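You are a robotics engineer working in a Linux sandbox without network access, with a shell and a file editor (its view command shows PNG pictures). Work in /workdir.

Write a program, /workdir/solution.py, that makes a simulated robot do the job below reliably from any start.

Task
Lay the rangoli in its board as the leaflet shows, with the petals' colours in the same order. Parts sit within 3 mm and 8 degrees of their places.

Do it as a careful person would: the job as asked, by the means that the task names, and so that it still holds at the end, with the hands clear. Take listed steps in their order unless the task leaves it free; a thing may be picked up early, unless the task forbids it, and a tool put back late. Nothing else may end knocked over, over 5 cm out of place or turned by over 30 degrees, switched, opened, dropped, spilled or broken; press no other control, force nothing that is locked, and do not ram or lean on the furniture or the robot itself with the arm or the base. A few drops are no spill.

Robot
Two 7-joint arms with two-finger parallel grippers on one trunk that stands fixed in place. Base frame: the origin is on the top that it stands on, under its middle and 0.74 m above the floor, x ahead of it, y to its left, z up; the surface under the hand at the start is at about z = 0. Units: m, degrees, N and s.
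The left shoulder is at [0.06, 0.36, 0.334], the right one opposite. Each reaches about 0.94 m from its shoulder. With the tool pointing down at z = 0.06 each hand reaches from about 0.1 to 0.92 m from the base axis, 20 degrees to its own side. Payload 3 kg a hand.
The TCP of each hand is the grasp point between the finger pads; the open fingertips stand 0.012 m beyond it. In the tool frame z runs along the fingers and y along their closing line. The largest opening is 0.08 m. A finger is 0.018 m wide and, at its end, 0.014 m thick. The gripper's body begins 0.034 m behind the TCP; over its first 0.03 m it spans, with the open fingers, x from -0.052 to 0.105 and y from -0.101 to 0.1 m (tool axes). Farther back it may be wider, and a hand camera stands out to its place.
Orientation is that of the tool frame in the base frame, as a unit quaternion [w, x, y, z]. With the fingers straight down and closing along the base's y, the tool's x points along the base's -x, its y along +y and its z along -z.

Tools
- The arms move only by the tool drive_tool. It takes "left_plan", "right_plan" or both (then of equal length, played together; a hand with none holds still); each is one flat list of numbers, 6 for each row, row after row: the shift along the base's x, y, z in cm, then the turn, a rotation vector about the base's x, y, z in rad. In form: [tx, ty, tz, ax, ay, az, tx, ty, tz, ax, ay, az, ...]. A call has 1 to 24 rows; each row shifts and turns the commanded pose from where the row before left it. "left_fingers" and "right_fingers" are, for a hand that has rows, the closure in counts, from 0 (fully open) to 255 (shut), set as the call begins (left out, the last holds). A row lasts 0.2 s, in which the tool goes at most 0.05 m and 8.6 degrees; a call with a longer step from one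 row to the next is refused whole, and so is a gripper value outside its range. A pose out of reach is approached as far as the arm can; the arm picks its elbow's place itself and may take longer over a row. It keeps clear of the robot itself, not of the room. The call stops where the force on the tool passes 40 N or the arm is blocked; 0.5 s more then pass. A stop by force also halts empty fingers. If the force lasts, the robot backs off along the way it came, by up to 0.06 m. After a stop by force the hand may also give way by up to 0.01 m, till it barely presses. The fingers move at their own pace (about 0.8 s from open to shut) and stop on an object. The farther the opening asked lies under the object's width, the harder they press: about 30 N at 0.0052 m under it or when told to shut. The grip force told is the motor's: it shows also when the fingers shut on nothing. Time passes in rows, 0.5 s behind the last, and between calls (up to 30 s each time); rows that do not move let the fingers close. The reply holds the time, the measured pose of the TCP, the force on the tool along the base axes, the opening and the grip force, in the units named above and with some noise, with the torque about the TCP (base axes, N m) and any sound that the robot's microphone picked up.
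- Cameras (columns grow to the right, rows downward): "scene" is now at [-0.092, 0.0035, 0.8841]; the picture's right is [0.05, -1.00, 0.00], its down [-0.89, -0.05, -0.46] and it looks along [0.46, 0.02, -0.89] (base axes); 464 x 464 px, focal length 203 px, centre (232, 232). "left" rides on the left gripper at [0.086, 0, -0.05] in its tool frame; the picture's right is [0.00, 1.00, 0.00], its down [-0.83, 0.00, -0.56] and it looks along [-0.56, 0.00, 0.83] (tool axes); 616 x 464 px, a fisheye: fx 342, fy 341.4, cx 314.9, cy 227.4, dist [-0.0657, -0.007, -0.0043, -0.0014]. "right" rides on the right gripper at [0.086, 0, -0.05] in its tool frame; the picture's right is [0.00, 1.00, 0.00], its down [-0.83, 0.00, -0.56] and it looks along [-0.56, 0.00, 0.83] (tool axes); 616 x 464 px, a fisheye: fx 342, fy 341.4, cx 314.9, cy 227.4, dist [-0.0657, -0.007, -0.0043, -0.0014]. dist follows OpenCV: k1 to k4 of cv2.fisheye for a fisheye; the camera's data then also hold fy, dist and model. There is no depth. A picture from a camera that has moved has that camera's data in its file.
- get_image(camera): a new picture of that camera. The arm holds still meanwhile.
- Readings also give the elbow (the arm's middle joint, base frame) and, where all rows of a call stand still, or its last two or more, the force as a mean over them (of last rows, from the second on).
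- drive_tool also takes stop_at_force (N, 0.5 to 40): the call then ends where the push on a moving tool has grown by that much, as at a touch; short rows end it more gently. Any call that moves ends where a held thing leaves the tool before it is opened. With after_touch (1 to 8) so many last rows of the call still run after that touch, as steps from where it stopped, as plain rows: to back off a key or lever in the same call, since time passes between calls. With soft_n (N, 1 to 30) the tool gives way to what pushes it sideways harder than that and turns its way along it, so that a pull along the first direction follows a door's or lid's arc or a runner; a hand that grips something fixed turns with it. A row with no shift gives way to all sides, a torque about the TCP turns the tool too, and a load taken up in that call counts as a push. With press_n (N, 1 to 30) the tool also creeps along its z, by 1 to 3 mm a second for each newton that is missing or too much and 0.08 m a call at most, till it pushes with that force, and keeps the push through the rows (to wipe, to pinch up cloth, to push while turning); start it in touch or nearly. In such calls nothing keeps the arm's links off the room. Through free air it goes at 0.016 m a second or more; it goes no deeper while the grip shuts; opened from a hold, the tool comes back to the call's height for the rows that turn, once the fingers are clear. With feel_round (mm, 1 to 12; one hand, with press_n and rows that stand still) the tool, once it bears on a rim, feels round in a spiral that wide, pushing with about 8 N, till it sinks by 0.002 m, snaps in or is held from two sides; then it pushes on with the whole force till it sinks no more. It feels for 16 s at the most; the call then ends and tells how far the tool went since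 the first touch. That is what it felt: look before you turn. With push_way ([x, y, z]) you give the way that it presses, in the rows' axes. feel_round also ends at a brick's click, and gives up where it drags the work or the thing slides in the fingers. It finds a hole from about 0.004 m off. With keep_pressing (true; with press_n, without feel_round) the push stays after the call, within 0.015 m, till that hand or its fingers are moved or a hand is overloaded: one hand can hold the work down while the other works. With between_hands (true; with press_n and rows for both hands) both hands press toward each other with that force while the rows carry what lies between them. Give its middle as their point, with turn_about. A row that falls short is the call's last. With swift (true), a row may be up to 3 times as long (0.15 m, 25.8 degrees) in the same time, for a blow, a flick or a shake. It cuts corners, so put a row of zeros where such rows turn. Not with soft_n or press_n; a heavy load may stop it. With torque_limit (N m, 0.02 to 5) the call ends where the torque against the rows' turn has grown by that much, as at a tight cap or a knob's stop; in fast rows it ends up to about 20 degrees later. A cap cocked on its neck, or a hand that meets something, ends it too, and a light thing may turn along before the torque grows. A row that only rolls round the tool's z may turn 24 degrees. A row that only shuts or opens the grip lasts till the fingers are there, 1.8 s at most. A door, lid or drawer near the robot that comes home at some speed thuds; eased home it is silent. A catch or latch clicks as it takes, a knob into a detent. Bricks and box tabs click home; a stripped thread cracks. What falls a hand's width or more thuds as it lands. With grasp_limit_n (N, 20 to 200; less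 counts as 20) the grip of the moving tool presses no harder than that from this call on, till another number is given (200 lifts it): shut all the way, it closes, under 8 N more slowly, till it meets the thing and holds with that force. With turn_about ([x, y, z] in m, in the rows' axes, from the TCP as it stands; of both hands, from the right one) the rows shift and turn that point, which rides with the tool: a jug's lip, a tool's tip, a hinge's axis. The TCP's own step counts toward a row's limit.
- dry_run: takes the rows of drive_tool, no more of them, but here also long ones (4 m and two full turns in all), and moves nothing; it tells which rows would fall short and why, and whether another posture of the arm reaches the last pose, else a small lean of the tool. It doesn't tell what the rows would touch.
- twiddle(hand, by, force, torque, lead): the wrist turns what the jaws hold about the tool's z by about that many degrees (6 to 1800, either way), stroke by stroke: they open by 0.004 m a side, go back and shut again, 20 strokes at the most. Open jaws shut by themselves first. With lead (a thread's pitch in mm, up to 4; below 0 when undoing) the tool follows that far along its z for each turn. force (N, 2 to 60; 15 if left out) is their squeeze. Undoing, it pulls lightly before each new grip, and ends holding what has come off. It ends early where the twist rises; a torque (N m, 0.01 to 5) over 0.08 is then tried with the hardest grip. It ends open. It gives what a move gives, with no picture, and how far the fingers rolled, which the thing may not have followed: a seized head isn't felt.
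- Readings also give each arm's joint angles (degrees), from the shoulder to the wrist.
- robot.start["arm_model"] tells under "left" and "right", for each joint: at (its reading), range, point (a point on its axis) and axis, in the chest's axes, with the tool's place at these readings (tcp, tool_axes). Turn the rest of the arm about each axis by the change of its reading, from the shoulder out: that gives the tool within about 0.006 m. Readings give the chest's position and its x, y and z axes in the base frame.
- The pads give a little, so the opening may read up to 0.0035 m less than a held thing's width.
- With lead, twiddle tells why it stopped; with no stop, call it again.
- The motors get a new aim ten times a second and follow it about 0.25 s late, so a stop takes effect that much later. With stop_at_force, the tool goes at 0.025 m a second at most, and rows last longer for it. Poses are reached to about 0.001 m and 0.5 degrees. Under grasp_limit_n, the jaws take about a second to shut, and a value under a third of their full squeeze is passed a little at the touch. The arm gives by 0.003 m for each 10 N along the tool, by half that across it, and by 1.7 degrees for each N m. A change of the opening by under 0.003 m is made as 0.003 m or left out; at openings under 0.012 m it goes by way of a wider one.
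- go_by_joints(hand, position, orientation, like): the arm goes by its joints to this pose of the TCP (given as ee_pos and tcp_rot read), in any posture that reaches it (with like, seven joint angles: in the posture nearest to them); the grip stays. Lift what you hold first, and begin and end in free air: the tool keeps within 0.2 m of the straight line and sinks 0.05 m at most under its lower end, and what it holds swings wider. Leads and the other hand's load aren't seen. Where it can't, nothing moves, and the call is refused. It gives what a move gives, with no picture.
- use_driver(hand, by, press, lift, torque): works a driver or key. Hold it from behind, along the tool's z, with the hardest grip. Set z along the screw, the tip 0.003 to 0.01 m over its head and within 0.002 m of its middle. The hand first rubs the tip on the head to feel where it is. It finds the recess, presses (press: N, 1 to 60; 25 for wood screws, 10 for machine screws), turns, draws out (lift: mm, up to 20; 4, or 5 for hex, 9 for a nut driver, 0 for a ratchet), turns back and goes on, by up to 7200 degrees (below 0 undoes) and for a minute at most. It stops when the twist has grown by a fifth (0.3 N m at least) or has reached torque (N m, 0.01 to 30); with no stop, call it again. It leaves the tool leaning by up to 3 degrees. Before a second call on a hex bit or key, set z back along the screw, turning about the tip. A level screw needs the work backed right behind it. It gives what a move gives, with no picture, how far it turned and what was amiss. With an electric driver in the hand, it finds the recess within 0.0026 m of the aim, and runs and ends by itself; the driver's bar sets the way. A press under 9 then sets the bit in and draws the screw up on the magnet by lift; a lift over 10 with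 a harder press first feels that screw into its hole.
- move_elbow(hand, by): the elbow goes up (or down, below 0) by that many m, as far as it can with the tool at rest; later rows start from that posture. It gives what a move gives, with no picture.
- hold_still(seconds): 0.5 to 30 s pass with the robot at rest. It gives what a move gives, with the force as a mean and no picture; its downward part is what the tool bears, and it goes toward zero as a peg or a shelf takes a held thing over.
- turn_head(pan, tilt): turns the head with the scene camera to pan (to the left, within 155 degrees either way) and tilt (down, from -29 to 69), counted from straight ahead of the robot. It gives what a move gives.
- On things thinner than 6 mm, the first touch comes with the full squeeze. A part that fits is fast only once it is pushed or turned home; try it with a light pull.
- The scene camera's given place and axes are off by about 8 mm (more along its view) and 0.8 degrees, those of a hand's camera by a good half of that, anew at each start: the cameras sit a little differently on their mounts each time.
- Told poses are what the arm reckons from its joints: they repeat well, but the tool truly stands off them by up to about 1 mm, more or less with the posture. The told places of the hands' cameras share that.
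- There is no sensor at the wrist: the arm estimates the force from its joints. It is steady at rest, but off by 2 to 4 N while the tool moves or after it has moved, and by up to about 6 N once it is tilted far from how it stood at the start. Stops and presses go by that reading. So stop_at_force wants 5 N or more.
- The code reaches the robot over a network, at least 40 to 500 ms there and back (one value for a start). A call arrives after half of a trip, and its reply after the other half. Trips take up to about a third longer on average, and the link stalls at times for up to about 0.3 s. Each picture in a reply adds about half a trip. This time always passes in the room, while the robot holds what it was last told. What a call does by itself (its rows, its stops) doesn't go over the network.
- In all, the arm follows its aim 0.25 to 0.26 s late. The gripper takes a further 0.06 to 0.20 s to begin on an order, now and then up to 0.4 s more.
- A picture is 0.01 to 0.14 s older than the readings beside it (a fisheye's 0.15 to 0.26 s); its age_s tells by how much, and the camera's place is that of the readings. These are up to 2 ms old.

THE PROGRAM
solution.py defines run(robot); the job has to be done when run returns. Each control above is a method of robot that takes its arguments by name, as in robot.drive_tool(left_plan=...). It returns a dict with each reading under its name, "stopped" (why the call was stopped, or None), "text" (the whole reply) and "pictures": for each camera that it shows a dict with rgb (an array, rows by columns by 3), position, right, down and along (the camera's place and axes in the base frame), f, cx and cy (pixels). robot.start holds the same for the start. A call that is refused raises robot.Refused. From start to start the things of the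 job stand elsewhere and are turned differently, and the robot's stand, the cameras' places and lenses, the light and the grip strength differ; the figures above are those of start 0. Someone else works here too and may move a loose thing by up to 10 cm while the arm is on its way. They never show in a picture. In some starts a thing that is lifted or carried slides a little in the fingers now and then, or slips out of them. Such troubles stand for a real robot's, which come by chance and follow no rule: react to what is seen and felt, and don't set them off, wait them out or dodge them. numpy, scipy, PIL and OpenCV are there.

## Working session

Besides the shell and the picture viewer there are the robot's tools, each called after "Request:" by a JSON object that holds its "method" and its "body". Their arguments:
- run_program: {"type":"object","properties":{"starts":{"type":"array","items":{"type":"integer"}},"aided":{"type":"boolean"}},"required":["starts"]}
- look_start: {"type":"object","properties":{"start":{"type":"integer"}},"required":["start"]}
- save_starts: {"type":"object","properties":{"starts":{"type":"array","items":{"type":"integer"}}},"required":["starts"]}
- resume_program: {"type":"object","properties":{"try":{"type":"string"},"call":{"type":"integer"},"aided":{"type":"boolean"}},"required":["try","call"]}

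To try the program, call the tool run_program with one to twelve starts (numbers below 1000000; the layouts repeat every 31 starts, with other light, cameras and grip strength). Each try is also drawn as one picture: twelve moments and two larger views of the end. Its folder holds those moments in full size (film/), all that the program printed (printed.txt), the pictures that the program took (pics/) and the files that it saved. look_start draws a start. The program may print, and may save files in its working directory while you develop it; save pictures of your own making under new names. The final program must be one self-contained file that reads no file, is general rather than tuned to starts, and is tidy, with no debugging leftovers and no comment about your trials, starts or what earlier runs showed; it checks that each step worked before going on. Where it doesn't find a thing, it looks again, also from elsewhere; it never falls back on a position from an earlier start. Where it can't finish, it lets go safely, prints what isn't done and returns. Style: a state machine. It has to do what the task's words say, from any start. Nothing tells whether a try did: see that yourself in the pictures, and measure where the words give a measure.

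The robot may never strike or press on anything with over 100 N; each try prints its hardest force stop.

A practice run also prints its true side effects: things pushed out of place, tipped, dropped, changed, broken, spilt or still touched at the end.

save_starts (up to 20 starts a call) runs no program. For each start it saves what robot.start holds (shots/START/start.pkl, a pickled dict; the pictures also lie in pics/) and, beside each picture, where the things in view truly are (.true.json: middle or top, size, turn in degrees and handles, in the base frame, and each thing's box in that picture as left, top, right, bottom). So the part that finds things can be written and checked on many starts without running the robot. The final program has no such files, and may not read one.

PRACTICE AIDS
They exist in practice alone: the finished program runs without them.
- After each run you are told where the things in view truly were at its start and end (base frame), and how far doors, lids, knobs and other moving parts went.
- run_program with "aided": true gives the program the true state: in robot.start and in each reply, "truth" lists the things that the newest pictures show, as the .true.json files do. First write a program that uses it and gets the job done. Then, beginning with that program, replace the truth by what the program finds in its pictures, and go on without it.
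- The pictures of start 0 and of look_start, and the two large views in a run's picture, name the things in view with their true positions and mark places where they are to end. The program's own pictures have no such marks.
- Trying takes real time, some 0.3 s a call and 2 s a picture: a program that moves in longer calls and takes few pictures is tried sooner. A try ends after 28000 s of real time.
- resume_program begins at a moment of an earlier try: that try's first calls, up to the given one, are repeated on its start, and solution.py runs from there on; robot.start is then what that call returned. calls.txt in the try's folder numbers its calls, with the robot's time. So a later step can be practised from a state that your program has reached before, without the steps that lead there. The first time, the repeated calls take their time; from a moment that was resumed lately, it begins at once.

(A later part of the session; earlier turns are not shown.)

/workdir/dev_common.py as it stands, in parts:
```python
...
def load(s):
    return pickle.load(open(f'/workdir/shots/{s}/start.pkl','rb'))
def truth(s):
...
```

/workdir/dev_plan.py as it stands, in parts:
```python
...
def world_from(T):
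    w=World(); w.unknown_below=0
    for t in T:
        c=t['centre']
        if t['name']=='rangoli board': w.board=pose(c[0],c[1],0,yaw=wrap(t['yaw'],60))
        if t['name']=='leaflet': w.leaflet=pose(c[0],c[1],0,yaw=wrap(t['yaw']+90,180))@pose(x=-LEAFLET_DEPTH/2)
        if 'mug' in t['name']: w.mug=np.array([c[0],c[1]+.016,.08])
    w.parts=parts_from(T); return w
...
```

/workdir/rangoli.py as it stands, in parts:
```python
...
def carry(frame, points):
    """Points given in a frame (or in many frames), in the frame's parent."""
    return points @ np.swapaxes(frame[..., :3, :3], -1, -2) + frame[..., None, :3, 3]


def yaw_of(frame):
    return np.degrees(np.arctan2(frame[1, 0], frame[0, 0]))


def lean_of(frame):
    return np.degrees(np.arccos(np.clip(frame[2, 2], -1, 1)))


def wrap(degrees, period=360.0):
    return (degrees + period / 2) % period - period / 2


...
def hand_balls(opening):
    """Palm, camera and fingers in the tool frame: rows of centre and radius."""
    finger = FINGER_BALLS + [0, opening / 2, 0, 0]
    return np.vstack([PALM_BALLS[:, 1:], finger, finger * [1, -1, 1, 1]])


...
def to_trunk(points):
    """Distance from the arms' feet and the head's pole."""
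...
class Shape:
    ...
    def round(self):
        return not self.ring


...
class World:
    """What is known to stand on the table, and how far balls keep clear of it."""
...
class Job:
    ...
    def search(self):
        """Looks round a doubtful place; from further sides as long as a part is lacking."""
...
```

View /workdir/pics/a.png

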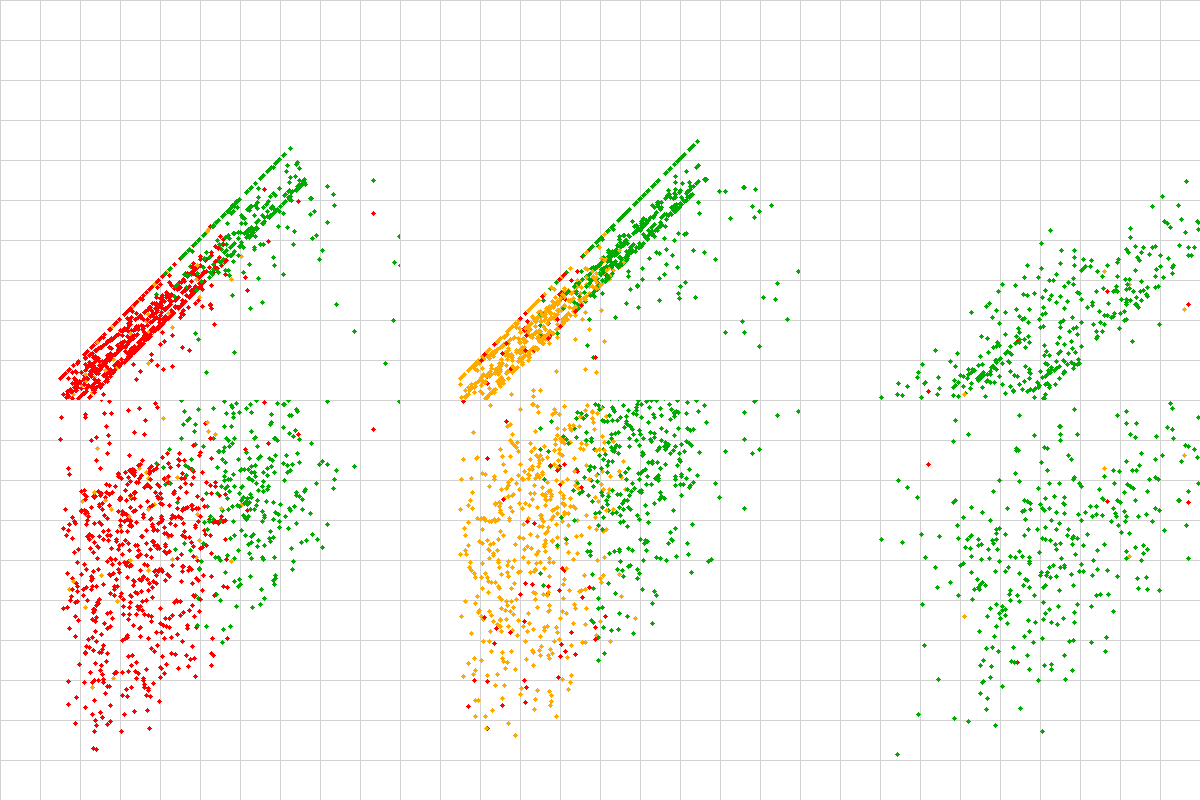

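```bash
cd /workdir && cat > dev_t.py <<'E'
import pickle,re,collections
from dev_data import *
D=sum((pickle.load(open(f'runs/014_start{s}/probe.pkl','rb')) for s in (0,2,6)),[])
w=World(); w.unknown_below=0
rows=[]
for hand,op,kind,T,t,oj in D:
    if kind==2: continue
    ok='no clear' not in t; b=hand_balls(op); C=carry(T,b[:,:3])
    col=np.hypot(C[:,0]-.06,abs(C[:,1])-.36)-b[:,3]; k=col.argmin()
    d=np.array([T[0,3]-.06,abs(T[1,3])-.36]); az=np.degrees(np.arctan2(d[1],d[0]))
    if (not ok and col.min()>.103) or (ok and col.min()<.086):
        rows.append((ok,kind,round(col.min(),3),round(az),round(np.hypot(*d),3),b[k].round(3).tolist(),round(C[k,2],3),round(lean_of(T@DOWNWARD)*-np.sign(T[2,0])),op,re.search(r'row \d: (.{22})',t).group(1) if not ok else '',round((to_trunk(C)-b[:,3]).min(),3)))
for r in sorted(rows): print(*r)
E
python dev_t.py 2>&1 | tail -70
```

```text
False 0 0.103 -38 0.164 [0.0, -0.083, -0.054, 0.022] 0.065 -30 0.04 the arm would meet the 0.032
False 0 0.104 -75 0.156 [0.0, 0.083, -0.054, 0.022] 0.065 -30 0.07 the arm would meet the 0.019
False 0 0.104 -72 0.177 [0.0, -0.083, -0.054, 0.022] 0.07 -15 0.07 the arm would meet the 0.033
False 0 0.104 -54 0.182 [0.0, 0.0, -0.135, 0.046] 0.148 -15 0.07 the arm would meet the 0.044
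False 0 0.104 -49 0.158 [-0.036, 0.0, -0.058, 0.02] 0.076 0 0.07 the arm would meet the 0.034
False 0 0.104 -41 0.179 [0.0, -0.083, -0.054, 0.022] 0.066 28 0.07 the arm would meet the 0.033
False 0 0.104 -33 0.158 [-0.036, 0.0, -0.058, 0.02] 0.076 0 0.04 the arm would meet the 0.034
False 0 0.104 -30 0.128 [-0.036, 0.0, -0.058, 0.02] 0.086 28 0.04 the arm would meet the 0.038
False 0 0.105 -78 0.166 [0.0, -0.083, -0.054, 0.022] 0.065 -30 0.04 the arm would meet the 0.033
False 0 0.105 -76 0.144 [-0.036, 0.0, -0.058, 0.02] 0.083 15 0.04 the arm would meet the 0.038
False 0 0.105 -66 0.158 [-0.036, 0.0, -0.058, 0.02] 0.076 0 0.04 the arm would meet the 0.035
False 0 0.105 -60 0.166 [0.0, 0.078, -0.082, 0.029] 0.1 0 0.07 the arm would meet the 0.041
False 0 0.105 -24 0.182 [0.0, 0.083, -0.054, 0.022] 0.07 -15 0.07 the arm would meet the 0.034
False 0 0.106 -79 0.17 [0.093, 0.0, -0.067, 0.024] 0.107 -15 0.07 the arm would meet the 0.031
False 0 0.106 -68 0.145 [-0.036, 0.0, -0.058, 0.02] 0.083 15 0.07 the arm would meet the 0.039
False 0 0.106 -44 0.13 [-0.036, 0.0, -0.058, 0.02] 0.086 28 0.07 the arm would meet the 0.04
False 0 0.106 -17 0.173 [0.0, -0.083, -0.054, 0.022] 0.056 -45 0.04 the arm would meet the 0.034
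False 0 0.106 9 0.161 [0.0, -0.083, -0.054, 0.022] 0.056 -45 0.04 the arm would meet the 0.034
False 0 0.107 -29 0.155 [0.0, 0.083, -0.054, 0.022] 0.056 -45 0.04 the arm would meet the 0.035
False 0 0.107 -24 0.131 [-0.036, 0.0, -0.058, 0.02] 0.086 28 0.04 the arm would meet the 0.041
False 0 0.108 -68 0.16 [0.093, 0.0, -0.067, 0.024] 0.123 -30 0.07 joint 6, 7 at its end  0.03
False 0 0.11 -78 0.165 [0.093, 0.0, -0.067, 0.024] 0.123 -30 0.04 joint 6, 7 at its end  0.036
False 0 0.111 -80 0.183 [0.0, 0.083, -0.054, 0.022] 0.07 -15 0.04 the arm would meet the 0.03
False 0 0.112 -73 0.166 [0.0, -0.083, -0.054, 0.022] 0.065 -30 0.04 the arm would meet the 0.027
False 0 0.116 -78 0.188 [0.093, 0.0, -0.067, 0.024] 0.107 -15 0.04 the arm would meet the 0.052
False 0 0.117 -76 0.18 [0.093, 0.0, -0.067, 0.024] 0.107 -15 0.04 the arm would meet the 0.039
False 0 0.125 -79 0.181 [0.093, 0.0, -0.067, 0.024] 0.123 -30 0.04 the arm would meet the 0.049
False 0 0.143 -64 0.182 [0.093, 0.0, -0.067, 0.024] 0.131 -45 0.04 the arm would meet the 0.046
False 1 0.103 -29 0.19 [0.0, 0.083, -0.054, 0.022] 0.07 15 0.04 joint 4 at its end (1  0.032
False 1 0.103 -3 0.165 [0.0, 0.083, -0.054, 0.022] 0.07 -15 0.04 joint 4 at its end (1  0.032
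False 1 0.105 -62 0.176 [0.0, 0.083, -0.054, 0.022] 0.07 -15 0.04 joint 4 at its end (1  0.034
False 1 0.105 -46 0.133 [-0.006, 0.031, 0.008, 0.004] 0.013 28 0.04 joint 2, 7 at its end  0.033
False 1 0.105 -45 0.141 [-0.036, 0.0, -0.058, 0.02] 0.083 15 0.04 joint 4 at its end (1  0.037
False 1 0.105 -43 0.201 [0.0, 0.083, -0.054, 0.022] 0.066 28 0.07 joint 2, 4 at its end  0.033
False 1 0.105 -20 0.13 [-0.036, 0.0, -0.058, 0.02] 0.086 28 0.04 joint 2, 4 at its end  0.039
False 1 0.106 -42 0.182 [0.0, -0.083, -0.054, 0.022] 0.065 -30 0.04 joint 4 at its end (1  0.034
False 1 0.106 -30 0.19 [0.0, 0.083, -0.054, 0.022] 0.07 15 0.07 joint 4 at its end (1  0.035
True 1 0.084 50 0.205 [0.0, -0.07, -0.125, 0.028] 0.126 -30 0.04  0.024
True 1 0.085 52 0.204 [0.0, -0.078, -0.082, 0.029] 0.076 -45 0.04  0.016
True 1 0.085 73 0.195 [0.0, 0.078, -0.082, 0.029] 0.097 -15 0.04  0.018
True 1 0.085 74 0.127 [0.093, 0.0, -0.067, 0.024] 0.131 -45 0.07  0.021
True 1 0.086 78 0.128 [0.093, 0.0, -0.067, 0.024] 0.131 -45 0.04  0.025
```

```bash
cd /workdir && cat > dev_t.py <<'E'
import pickle,re,collections
from dev_data import *
from scipy.optimize import minimize
D=sum((pickle.load(open(f'runs/014_start{s}/probe.pkl','rb')) for s in (0,2,6)),[])
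for kinds in ((0,),(1,),(0,1)):
    E=[d for d in D if d[2] in kinds]; ok=np.array(['no clear' not in d[4] for d in E])
    C=np.array([carry(d[3],hand_balls(d[1])[:,:3]) for d in E]); C[...,1]=abs(C[...,1]); b=hand_balls(.04); R=b[:,3]
    grp=np.zeros(len(b),int); grp[1:3]=1; grp[b[:,0]==-.036]=2; grp[len(PALM_BALLS):]=3; grp[0]=4; grp[(abs(b[:,1])>.05)&(b[:,2]<-.07)]=5
    def gap(p,full=True): 
        p=p*1e-3; dr=np.r_[0,p[4:9]][grp]*full
        return (np.hypot(C[...,0]-.06-p[0],C[...,1]-.36-p[1])-R-dr-.1-p[2]-p[3]*full*(C[...,2]-.07)*10).min(1)
    for full in (False,True):
        def loss(p):
            s=1/(1+np.exp(-np.clip(gap(p,full)/.0007,-30,30))); s=.02+.96*s; return -np.where(ok,np.log(s),np.log(1-s)).sum()+.01*(p**2).sum()
        r=minimize(loss,np.r_[0,-5,np.zeros(7)],method='Powell'); g=gap(r.x,full)
        print(kinds,r.x.round(1),'wrong ok',(ok&(g<0)).sum(),np.sort(g[ok])[:4]*1000,'wrong no',(~ok&(g>0)).sum(),np.sort(g[~ok])[-12:].round(4)*1000)
E
python dev_t.py 2>&1 | tail -70
```

```text
(0,) [ 4.3 -8.7 -4.1 -0.  -0.  -0.  -0.  -0.  -0. ] wrong ok 43 [-14.85  -13.488 -11.756 -10.714] wrong no 26 [ 1.9  2.5  3.   3.6  4.7  5.4  8.4  8.7 10.5 11.7 19.  37.6]
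(0,) [  3.   -6.3  -1.1 -10.1  -5.3   1.6  -6.7   7.6  -0.8] wrong ok 19 [-7.245 -6.117 -5.725 -5.124] wrong no 23 [ 4.   4.3  7.1  7.4  9.8 10.2 12.9 15.2 19.1 19.3 29.5 47.7]
(1,) [ 4.3 -7.1 -5.8 -0.  -0.  -0.  -0.  -0.  -0. ] wrong ok 32 [-6.171 -4.336 -4.161 -3.936] wrong no 32 [2.6 2.9 3.1 3.2 3.6 3.9 4.8 5.6 5.6 5.7 6.2 8. ]
(1,) [ 5.6 -7.  -3.8 -2.8 -5.6  0.5 -1.8 -0.  -1.7] wrong ok 18 [-5.599 -4.968 -4.019 -3.263] wrong no 16 [0.5 0.9 1.  1.1 1.3 1.5 2.  2.2 2.5 2.8 3.2 5.5]
(0, 1) [ 4.8 -8.2 -5.   0.  -0.  -0.  -0.  -0.  -0. ] wrong ok 82 [-13.673 -12.09  -10.515  -9.336] wrong no 57 [ 4.8  5.2  5.5  5.6  5.9  8.2 10.  10.2 11.6 12.7 20.2 38.8]
(0, 1) [ 4.7 -7.1 -2.9 -6.6 -5.3  1.1 -4.4  5.1 -0.7] wrong ok 41 [-9.542 -7.884 -6.352 -6.215] wrong no 40 [ 3.   4.9  8.3  8.6  8.8  8.9 11.1 13.6 18.2 19.3 28.  47. ]
```

```bash
cd /workdir && cat > dev_t.py <<'E'
from dev_data import *
import os
allp=[]
for s in range(31):
    w=world_from(truth(s))
    for p in w.parts:
        x,y=p.frame[:2,3]; r=np.hypot(x-.06,abs(y)-.36)
        if r<.175: print(s,p,p.frame[:2,3],'r %.3f'%r,'az',round(np.degrees(np.arctan2(abs(y)-.36,x-.06))),'axis-off-radial',round(wrap(yaw_of(p.frame)-np.degrees(np.arctan2(y-np.sign(y)*.36,x-.06)))))
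    if len(w.parts)<14: print('   ',s,'known',len(w.parts))
E
python dev_t.py
```

```text
    1 known 13
3 yellow small petal [ 0.218 -0.356] r 0.158 az -1 axis-off-radial 152
4 green small petal [ 0.135 -0.484] r 0.145 az 59 axis-off-radial -38
4 white tea light [ 0.123 -0.25 ] r 0.127 az -60 axis-off-radial -173
6 orange large petal [0.188 0.243] r 0.173 az -42 axis-off-radial -122
    6 known 13
7 yellow small petal [ 0.233 -0.369] r 0.173 az 3 axis-off-radial 25
7 blue large petal [0.225 0.333] r 0.167 az -9 axis-off-radial -127
    7 known 13
8 green small petal [ 0.225 -0.403] r 0.171 az 15 axis-off-radial -100
8 blue large petal [0.194 0.265] r 0.164 az -35 axis-off-radial 126
    8 known 13
10 red lamp dish [ 0.225 -0.396] r 0.169 az 12 axis-off-radial -28
11 yellow small petal [ 0.098 -0.243] r 0.123 az -72 axis-off-radial 126
11 pink large petal [0.206 0.304] r 0.156 az -21 axis-off-radial -112
12 green small petal [ 0.174 -0.281] r 0.139 az -35 axis-off-radial -165
14 yellow small petal [ 0.108 -0.198] r 0.169 az -73 axis-off-radial -122
14 yellow small petal [ 0.189 -0.271] r 0.157 az -35 axis-off-radial 167
    14 known 13
15 yellow small petal [ 0.207 -0.422] r 0.160 az 23 axis-off-radial -173
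15 pink large petal [0.102 0.191] r 0.174 az -76 axis-off-radial -8
17 yellow small petal [ 0.149 -0.263] r 0.132 az -47 axis-off-radial -59
20 green small petal [ 0.089 -0.191] r 0.171 az -80 axis-off-radial -168
20 yellow small petal [ 0.182 -0.242] r 0.170 az -44 axis-off-radial 177
20 pink large petal [0.159 0.245] r 0.152 az -49 axis-off-radial -21
21 red lamp dish [ 0.203 -0.316] r 0.150 az -17 axis-off-radial 79
    21 known 12
    22 known 13
24 blue large petal [0.225 0.404] r 0.171 az 15 axis-off-radial -160
24 red lamp dish [ 0.195 -0.318] r 0.141 az -17 axis-off-radial -126
    24 known 13
    26 known 13
27 blue large petal [0.175 0.28 ] r 0.140 az -35 axis-off-radial 136
    27 known 13
28 green small petal [ 0.094 -0.214] r 0.150 az -77 axis-off-radial 33
28 yellow small petal [ 0.218 -0.313] r 0.165 az -17 axis-off-radial 128
28 red lamp dish [ 0.186 -0.469] r 0.167 az 41 axis-off-radial 156
29 yellow small petal [ 0.103 -0.216] r 0.150 az -73 axis-off-radial -8
29 blue large petal [0.223 0.331] r 0.166 az -10 axis-off-radial 167
30 orange large petal [0.194 0.274] r 0.159 az -33 axis-off-radial -67
30 white tea light [ 0.162 -0.231] r 0.164 az -52 axis-off-radial -26
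```

```bash
cd /workdir && ls && wc -l src/*.py && cat build.sh && cat src/a_geometry.py src/b_robot.py
```

```text
__pycache__
build.sh
dev_ba.py
dev_body.py
dev_common.py
dev_data.py
dev_exp.py
dev_find.py
dev_fit.py
dev_held.py
dev_kin.py
dev_log.py
dev_old_aided.py
dev_plan.py
dev_probe.py
dev_ref.py
dev_run.py
dev_shape.py
dev_shape2.py
dev_sub.py
dev_t.py
dev_t2.py
pics
rangoli.py
runs
shots
solution.py
src
start0
  105 src/a_geometry.py
  123 src/b_robot.py
  141 src/c_things.py
   82 src/d_view.py
  330 src/e_planner.py
  182 src/f_board.py
  255 src/g_parts.py
   88 src/h_arms.py
  465 src/i_job.py
 1771 total
cd /workdir && cat src/[a-z]_*.py > rangoli.py
"""Lay a rangoli in its board as the leaflet shows.

The job is a state machine (class Job). It finds the board, calibrates the hand
cameras on the board's dots, reads the leaflet, maps the loose parts and then
lays them in the leaflet's order: dish, tea light, small petals, large petals.
Lengths are in metres, angles in degrees, poses are 4 x 4 matrices in the base frame.
"""
import time
from dataclasses import dataclass

import cv2
import numpy as np
from scipy.optimize import least_squares
from scipy.sparse.csgraph import dijkstra
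from scipy.spatial.transform import Rotation


# ---------------------------------------------------------------- geometry

def spin(axis, degrees):
    """Rotation matrices about a coordinate axis."""
    angle = np.radians(np.asarray(degrees, float))
    i, j = (axis + 1) % 3, (axis + 2) % 3
    matrix = np.zeros(angle.shape + (3, 3))
    matrix[..., axis, axis] = 1
    matrix[..., i, i] = matrix[..., j, j] = np.cos(angle)
    matrix[..., j, i] = np.sin(angle)
    matrix[..., i, j] = -np.sin(angle)
    return matrix


def join(place, axes):
    """Poses from places and rotation matrices."""
    shape = np.broadcast_shapes(np.shape(place)[:-1], np.shape(axes)[:-2])
    matrix = np.zeros(shape + (4, 4))
    matrix[..., :3, :3], matrix[..., :3, 3], matrix[..., 3, 3] = axes, place, 1
    return matrix


def pose(x=0.0, y=0.0, z=0.0, yaw=0.0, pitch=0.0, roll=0.0):
    place = np.stack(np.broadcast_arrays(x, y, z), -1)
    return join(place, spin(2, yaw) @ spin(1, pitch) @ spin(0, roll))


def carry(frame, points):
    """Points given in a frame (or in many frames), in the frame's parent."""
    return points @ np.swapaxes(frame[..., :3, :3], -1, -2) + frame[..., None, :3, 3]


def yaw_of(frame):
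    return np.degrees(np.arctan2(frame[1, 0], frame[0, 0]))


def lean_of(frame):
    return np.degrees(np.arccos(np.clip(frame[2, 2], -1, 1)))


def wrap(degrees, period=360.0):
    return (degrees + period / 2) % period - period / 2


def apart(first, second):
    """Distance of two poses as seen from above."""
    return float(np.linalg.norm(first[:2, 3] - second[:2, 3]))


def raised(frame, by):
    return pose(z=by) @ frame


def levelled(frame, z=0.0):
    return pose(frame[0, 3], frame[1, 3], z, yaw_of(frame))


def grid(*axes):
    return np.stack(np.meshgrid(*axes, indexing="ij"), -1).reshape(-1, len(axes))


def circle(radius, z, count):
    angle = np.arange(count) * 2 * np.pi / count
    return np.stack([radius * np.cos(angle), radius * np.sin(angle), np.full(count, z)], -1)


def teardrop(half_length, swell, z, count, power=1.0, shift=0.0):
    """A petal's contour, anticlockwise from its tip, which points along x."""
    t = (np.arange(count) + 0.5) * 2 * np.pi / count
    return np.stack([shift + half_length * np.cos(t), swell * np.sin(t) * np.sin(t / 2) ** power,
                     np.full(count, z)], -1)


def to_posts(points, posts):
    """Distance of points from the nearest upright cylinder (rows of x, y, radius, top)."""
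    if not len(posts):
        return np.full(points.shape[:-1], np.inf)
    posts = np.asarray(posts)
    side = np.hypot(points[..., 0, None] - posts[:, 0], points[..., 1, None] - posts[:, 1]) - posts[:, 2]
    above = points[..., 2, None] - posts[:, 3]
    return np.where((side > 0) & (above > 0), np.hypot(side, above), np.maximum(side, above)).min(-1)


def to_box(points, low, high):
    out = np.maximum(low - points, points - high)
    return np.linalg.norm(np.maximum(out, 0), axis=-1) + np.minimum(out.max(-1), 0)


# ---------------------------------------------------------------- the robot's build

HANDS = ("left", "right")
OTHER = {"left": "right", "right": "left"}
MIRROR = {"left": -1, "right": 1}
SHOULDER = {"left": np.array([0.06, 0.36, 0.334]), "right": np.array([0.06, -0.36, 0.334])}
UPPER_ARM, ELBOW_OFFSET, FOREARM, WRIST_OFFSET, TOOL_LENGTH = 0.316, 0.0825, 0.384, 0.088, 0.207
JOINT_LOW = np.array([-135, -92, -120, 25, -157, -26.5, -202.0])
JOINT_HIGH = np.array([135, 92, 120, 167.5, 157, 172, 112.0])
FULL_OPENING, FINGERTIP, FINGER_HALF_WIDTH = 0.08, 0.0124, 0.009
DOWNWARD = np.diag([-1.0, 1.0, -1.0, 1.0])          # tool axes with the camera on the -x side
CAMERA_ON_TOOL = np.array([0.086, 0.0, -0.05])
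SIGHT_LINE = spin(1, -25.0)[:, 2]                   # through the middle of what the fingers leave of its picture
COLUMN_KEEP_OUT = 0.105                             # the controller keeps hands this far off an arm's column


def beads(link, first, last, radius, count):
    return [(link, *centre, radius) for centre in np.linspace(first, last, count)]


# The body as balls: link number, centre in that link's axes, radius.
LINK_BALLS = np.array(
    beads(0, (0, 0, -0.19), (0, 0, -0.07), 0.058, 4) + beads(0, (0, -0.03, 0), (0, -0.072, 0), 0.058, 2)
    + beads(1, (0, 0.03, 0), (0, 0.072, 0), 0.058, 2) + beads(1, (0, 0, 0.08), (0, 0, 0.2), 0.058, 4)
    + beads(2, (-0.0825, 0, -0.08), (0, 0.03, 0), 0.056, 3) + [(2, 0, 0.058, 0, 0.053)]
    + beads(3, (0, -0.02, 0), (0, -0.058, 0), 0.053, 2) + beads(3, (-0.06, -0.01, 0.05), (-0.0825, 0, 0.11), 0.056, 2)
    + beads(4, (0, 0, -0.23), (0, 0.02, -0.19), 0.055, 2) + beads(4, (0, 0.065, -0.15), (0, 0.085, -0.06), 0.035, 3)
    + beads(4, (0, 0.03, 0), (0, 0.08, 0), 0.05, 2)
    + [(5, 0, -0.005, 0, 0.048)] + beads(5, (-0.088, 0, -0.04), (-0.088, 0, 0.04), 0.047, 3))
PALM_BALLS = np.array(
    [(6, 0, 0, -0.135, 0.046), (6, 0.06, 0, -0.084, 0.012), (6, 0.093, 0, -0.067, 0.024)]
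    + beads(6, (0, -0.07, -0.125), (0, 0.07, -0.125), 0.028, 2)
    + beads(6, (0, -0.078, -0.082), (0, 0.078, -0.082), 0.029, 5)
    + beads(6, (0, -0.083, -0.054), (0, 0.083, -0.054), 0.022, 9)
    + beads(6, (-0.036, 0, -0.058), (-0.036, 0, -0.075), 0.02, 2))
BODY_BALLS = np.vstack([LINK_BALLS, PALM_BALLS])
BALL_LINK, BALL_RADIUS = BODY_BALLS[:, 0].astype(int), BODY_BALLS[:, 4]
FOLDING_PAIRS = np.nonzero(BALL_LINK[None] - np.maximum(BALL_LINK, 1)[:, None] >= 3)
FINGER_BALLS = np.array([(x, y, z, 0.004) for x in (-0.006, 0.006) for y in (0.004, 0.011) for z in (0.0084, -0.001)]
                        + [(0, 0.012, -0.014, 0.01), (0, 0.015, -0.027, 0.012)])


def hand_balls(opening):
    """Palm, camera and fingers in the tool frame: rows of centre and radius."""
    finger = FINGER_BALLS + [0, opening / 2, 0, 0]
    return np.vstack([PALM_BALLS[:, 1:], finger, finger * [1, -1, 1, 1]])


def link_frames(hand, joints):
    """Poses of the seven links; the last is the tool's."""
    joints = np.asarray(joints, float)
    axes = [spin(2, MIRROR[hand] * joints[..., 0])]
    for i in range(1, 7):
        axes.append(axes[-1] @ (spin(1, joints[..., i]) if i % 2 else spin(2, MIRROR[hand] * joints[..., i])))
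    shoulder = np.broadcast_to(SHOULDER[hand], joints.shape[:-1] + (3,))
    elbow = shoulder + axes[2] @ [ELBOW_OFFSET, 0, UPPER_ARM]
    wrist = elbow + axes[3] @ [-ELBOW_OFFSET, 0, FOREARM]
    tool = wrist + axes[5] @ [-WRIST_OFFSET, 0, TOOL_LENGTH]
    return join(np.stack([shoulder, shoulder, elbow, elbow, wrist, wrist, tool], -2), np.stack(axes, -3))


def tool_pose(hand, joints):
    return link_frames(hand, joints)[..., 6, :, :]


def body_centres(hand, joints):
    frames = link_frames(hand, joints)[..., BALL_LINK, :3, :]
    local = BODY_BALLS[:, 1:4] * [1, MIRROR[hand], 1]
    return np.einsum("...nij,nj->...ni", frames[..., :3], local) + frames[..., 3]


def postures(hand, tool):
    """Joint angles that reach a tool pose: closed form, for a sweep of the last joint."""
    side, last = MIRROR[hand], np.arange(JOINT_LOW[6], JOINT_HIGH[6], 1.5)
    x6, y6, z6 = np.moveaxis(tool[:3, :3] @ spin(2, -side * last), -1, 0)
    wrist = tool[:3, 3] - TOOL_LENGTH * z6 + WRIST_OFFSET * x6 - SHOULDER[hand]
    upper, fore = np.hypot(UPPER_ARM, ELBOW_OFFSET), np.hypot(FOREARM, ELBOW_OFFSET)
    found = []
    with np.errstate(invalid="ignore", divide="ignore"):
        q4 = (np.arccos(((wrist ** 2).sum(1) - upper ** 2 - fore ** 2) / (2 * upper * fore))
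              + np.arctan2(ELBOW_OFFSET, UPPER_ARM) + np.arctan2(ELBOW_OFFSET, FOREARM))
        along = ELBOW_OFFSET * np.sin(q4) + FOREARM + UPPER_ARM * np.cos(q4)
        across = ELBOW_OFFSET * (np.cos(q4) - 1) - UPPER_ARM * np.sin(q4)
        a, b = (wrist * z6).sum(1), -(wrist * x6).sum(1)
        for branch in (-1, 1):
            q6 = np.arctan2(b, a) + branch * np.arccos(along / np.hypot(a, b))
            z4 = np.cos(q6)[:, None] * z6 - np.sin(q6)[:, None] * x6
            x4 = (wrist - along[:, None] * z4) / across[:, None]
            y4 = np.cross(z4, x4)
            q5 = np.arctan2(-(y6 * x4).sum(1), (y6 * y4).sum(1))
            z3 = np.cos(q4)[:, None] * z4 - np.sin(q4)[:, None] * x4
            x3 = np.cross(y4, z3)
            for flip in (1, -1):
                found.append(np.degrees(np.stack([
                    side * np.arctan2(flip * z3[:, 1], flip * z3[:, 0]), flip * np.arccos(z3[:, 2]),
                    side * np.arctan2(flip * y4[:, 2], -flip * x3[:, 2]), q4, side * q5,
                    (q6 + np.pi / 2) % (2 * np.pi) - np.pi / 2, np.radians(last)], -1)))
        found = np.vstack(found)
        return found[((found >= JOINT_LOW) & (found <= JOINT_HIGH)).all(1)]


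def awkwardness(joints):
    """0 for an upright elbow and a plain wrist; it grows with twist and near the joints' stops."""
    room = np.minimum(joints - JOINT_LOW, JOINT_HIGH - joints)
    return ((np.clip(1 - room / 14, 0, None) ** 2).sum(-1) * 1.5
            + np.abs(joints[..., 4]) / 60 + np.abs(joints[..., 2]) / 90)


def joint_distance(first, second):
    return np.linalg.norm((first - second) * [1.5, 1.5, 1, 1.2, 0.8, 0.8, 0.5], axis=-1) / 150


def to_trunk(points):
    """Distance from the arms' feet and the head's pole."""
    mirrored = np.concatenate([points[..., :1], np.abs(points[..., 1:2]), points[..., 2:]], -1)
    pole_x = -0.01 - 0.14 * np.clip(points[..., 2] - 0.1, 0, None)
    return np.min([to_posts(mirrored, [(0.06, 0.36, 0.072, 0.06), (0.06, 0.36, 0.06, 0.14), (0, 0, 0.05, 0.07)]),
                   to_box(mirrored, (-0.095, 0.265, 0), (0.06, 0.455, 0.03)),
                   to_box(mirrored, (-0.095, 0.295, 0), (0.05, 0.425, 0.11)),
                   to_box(points, (-0.06, -0.03, 0.07), (0.065, 0.03, 0.115)),
                   np.hypot(points[..., 0] - pole_x, points[..., 1]) - 0.03], 0)
```

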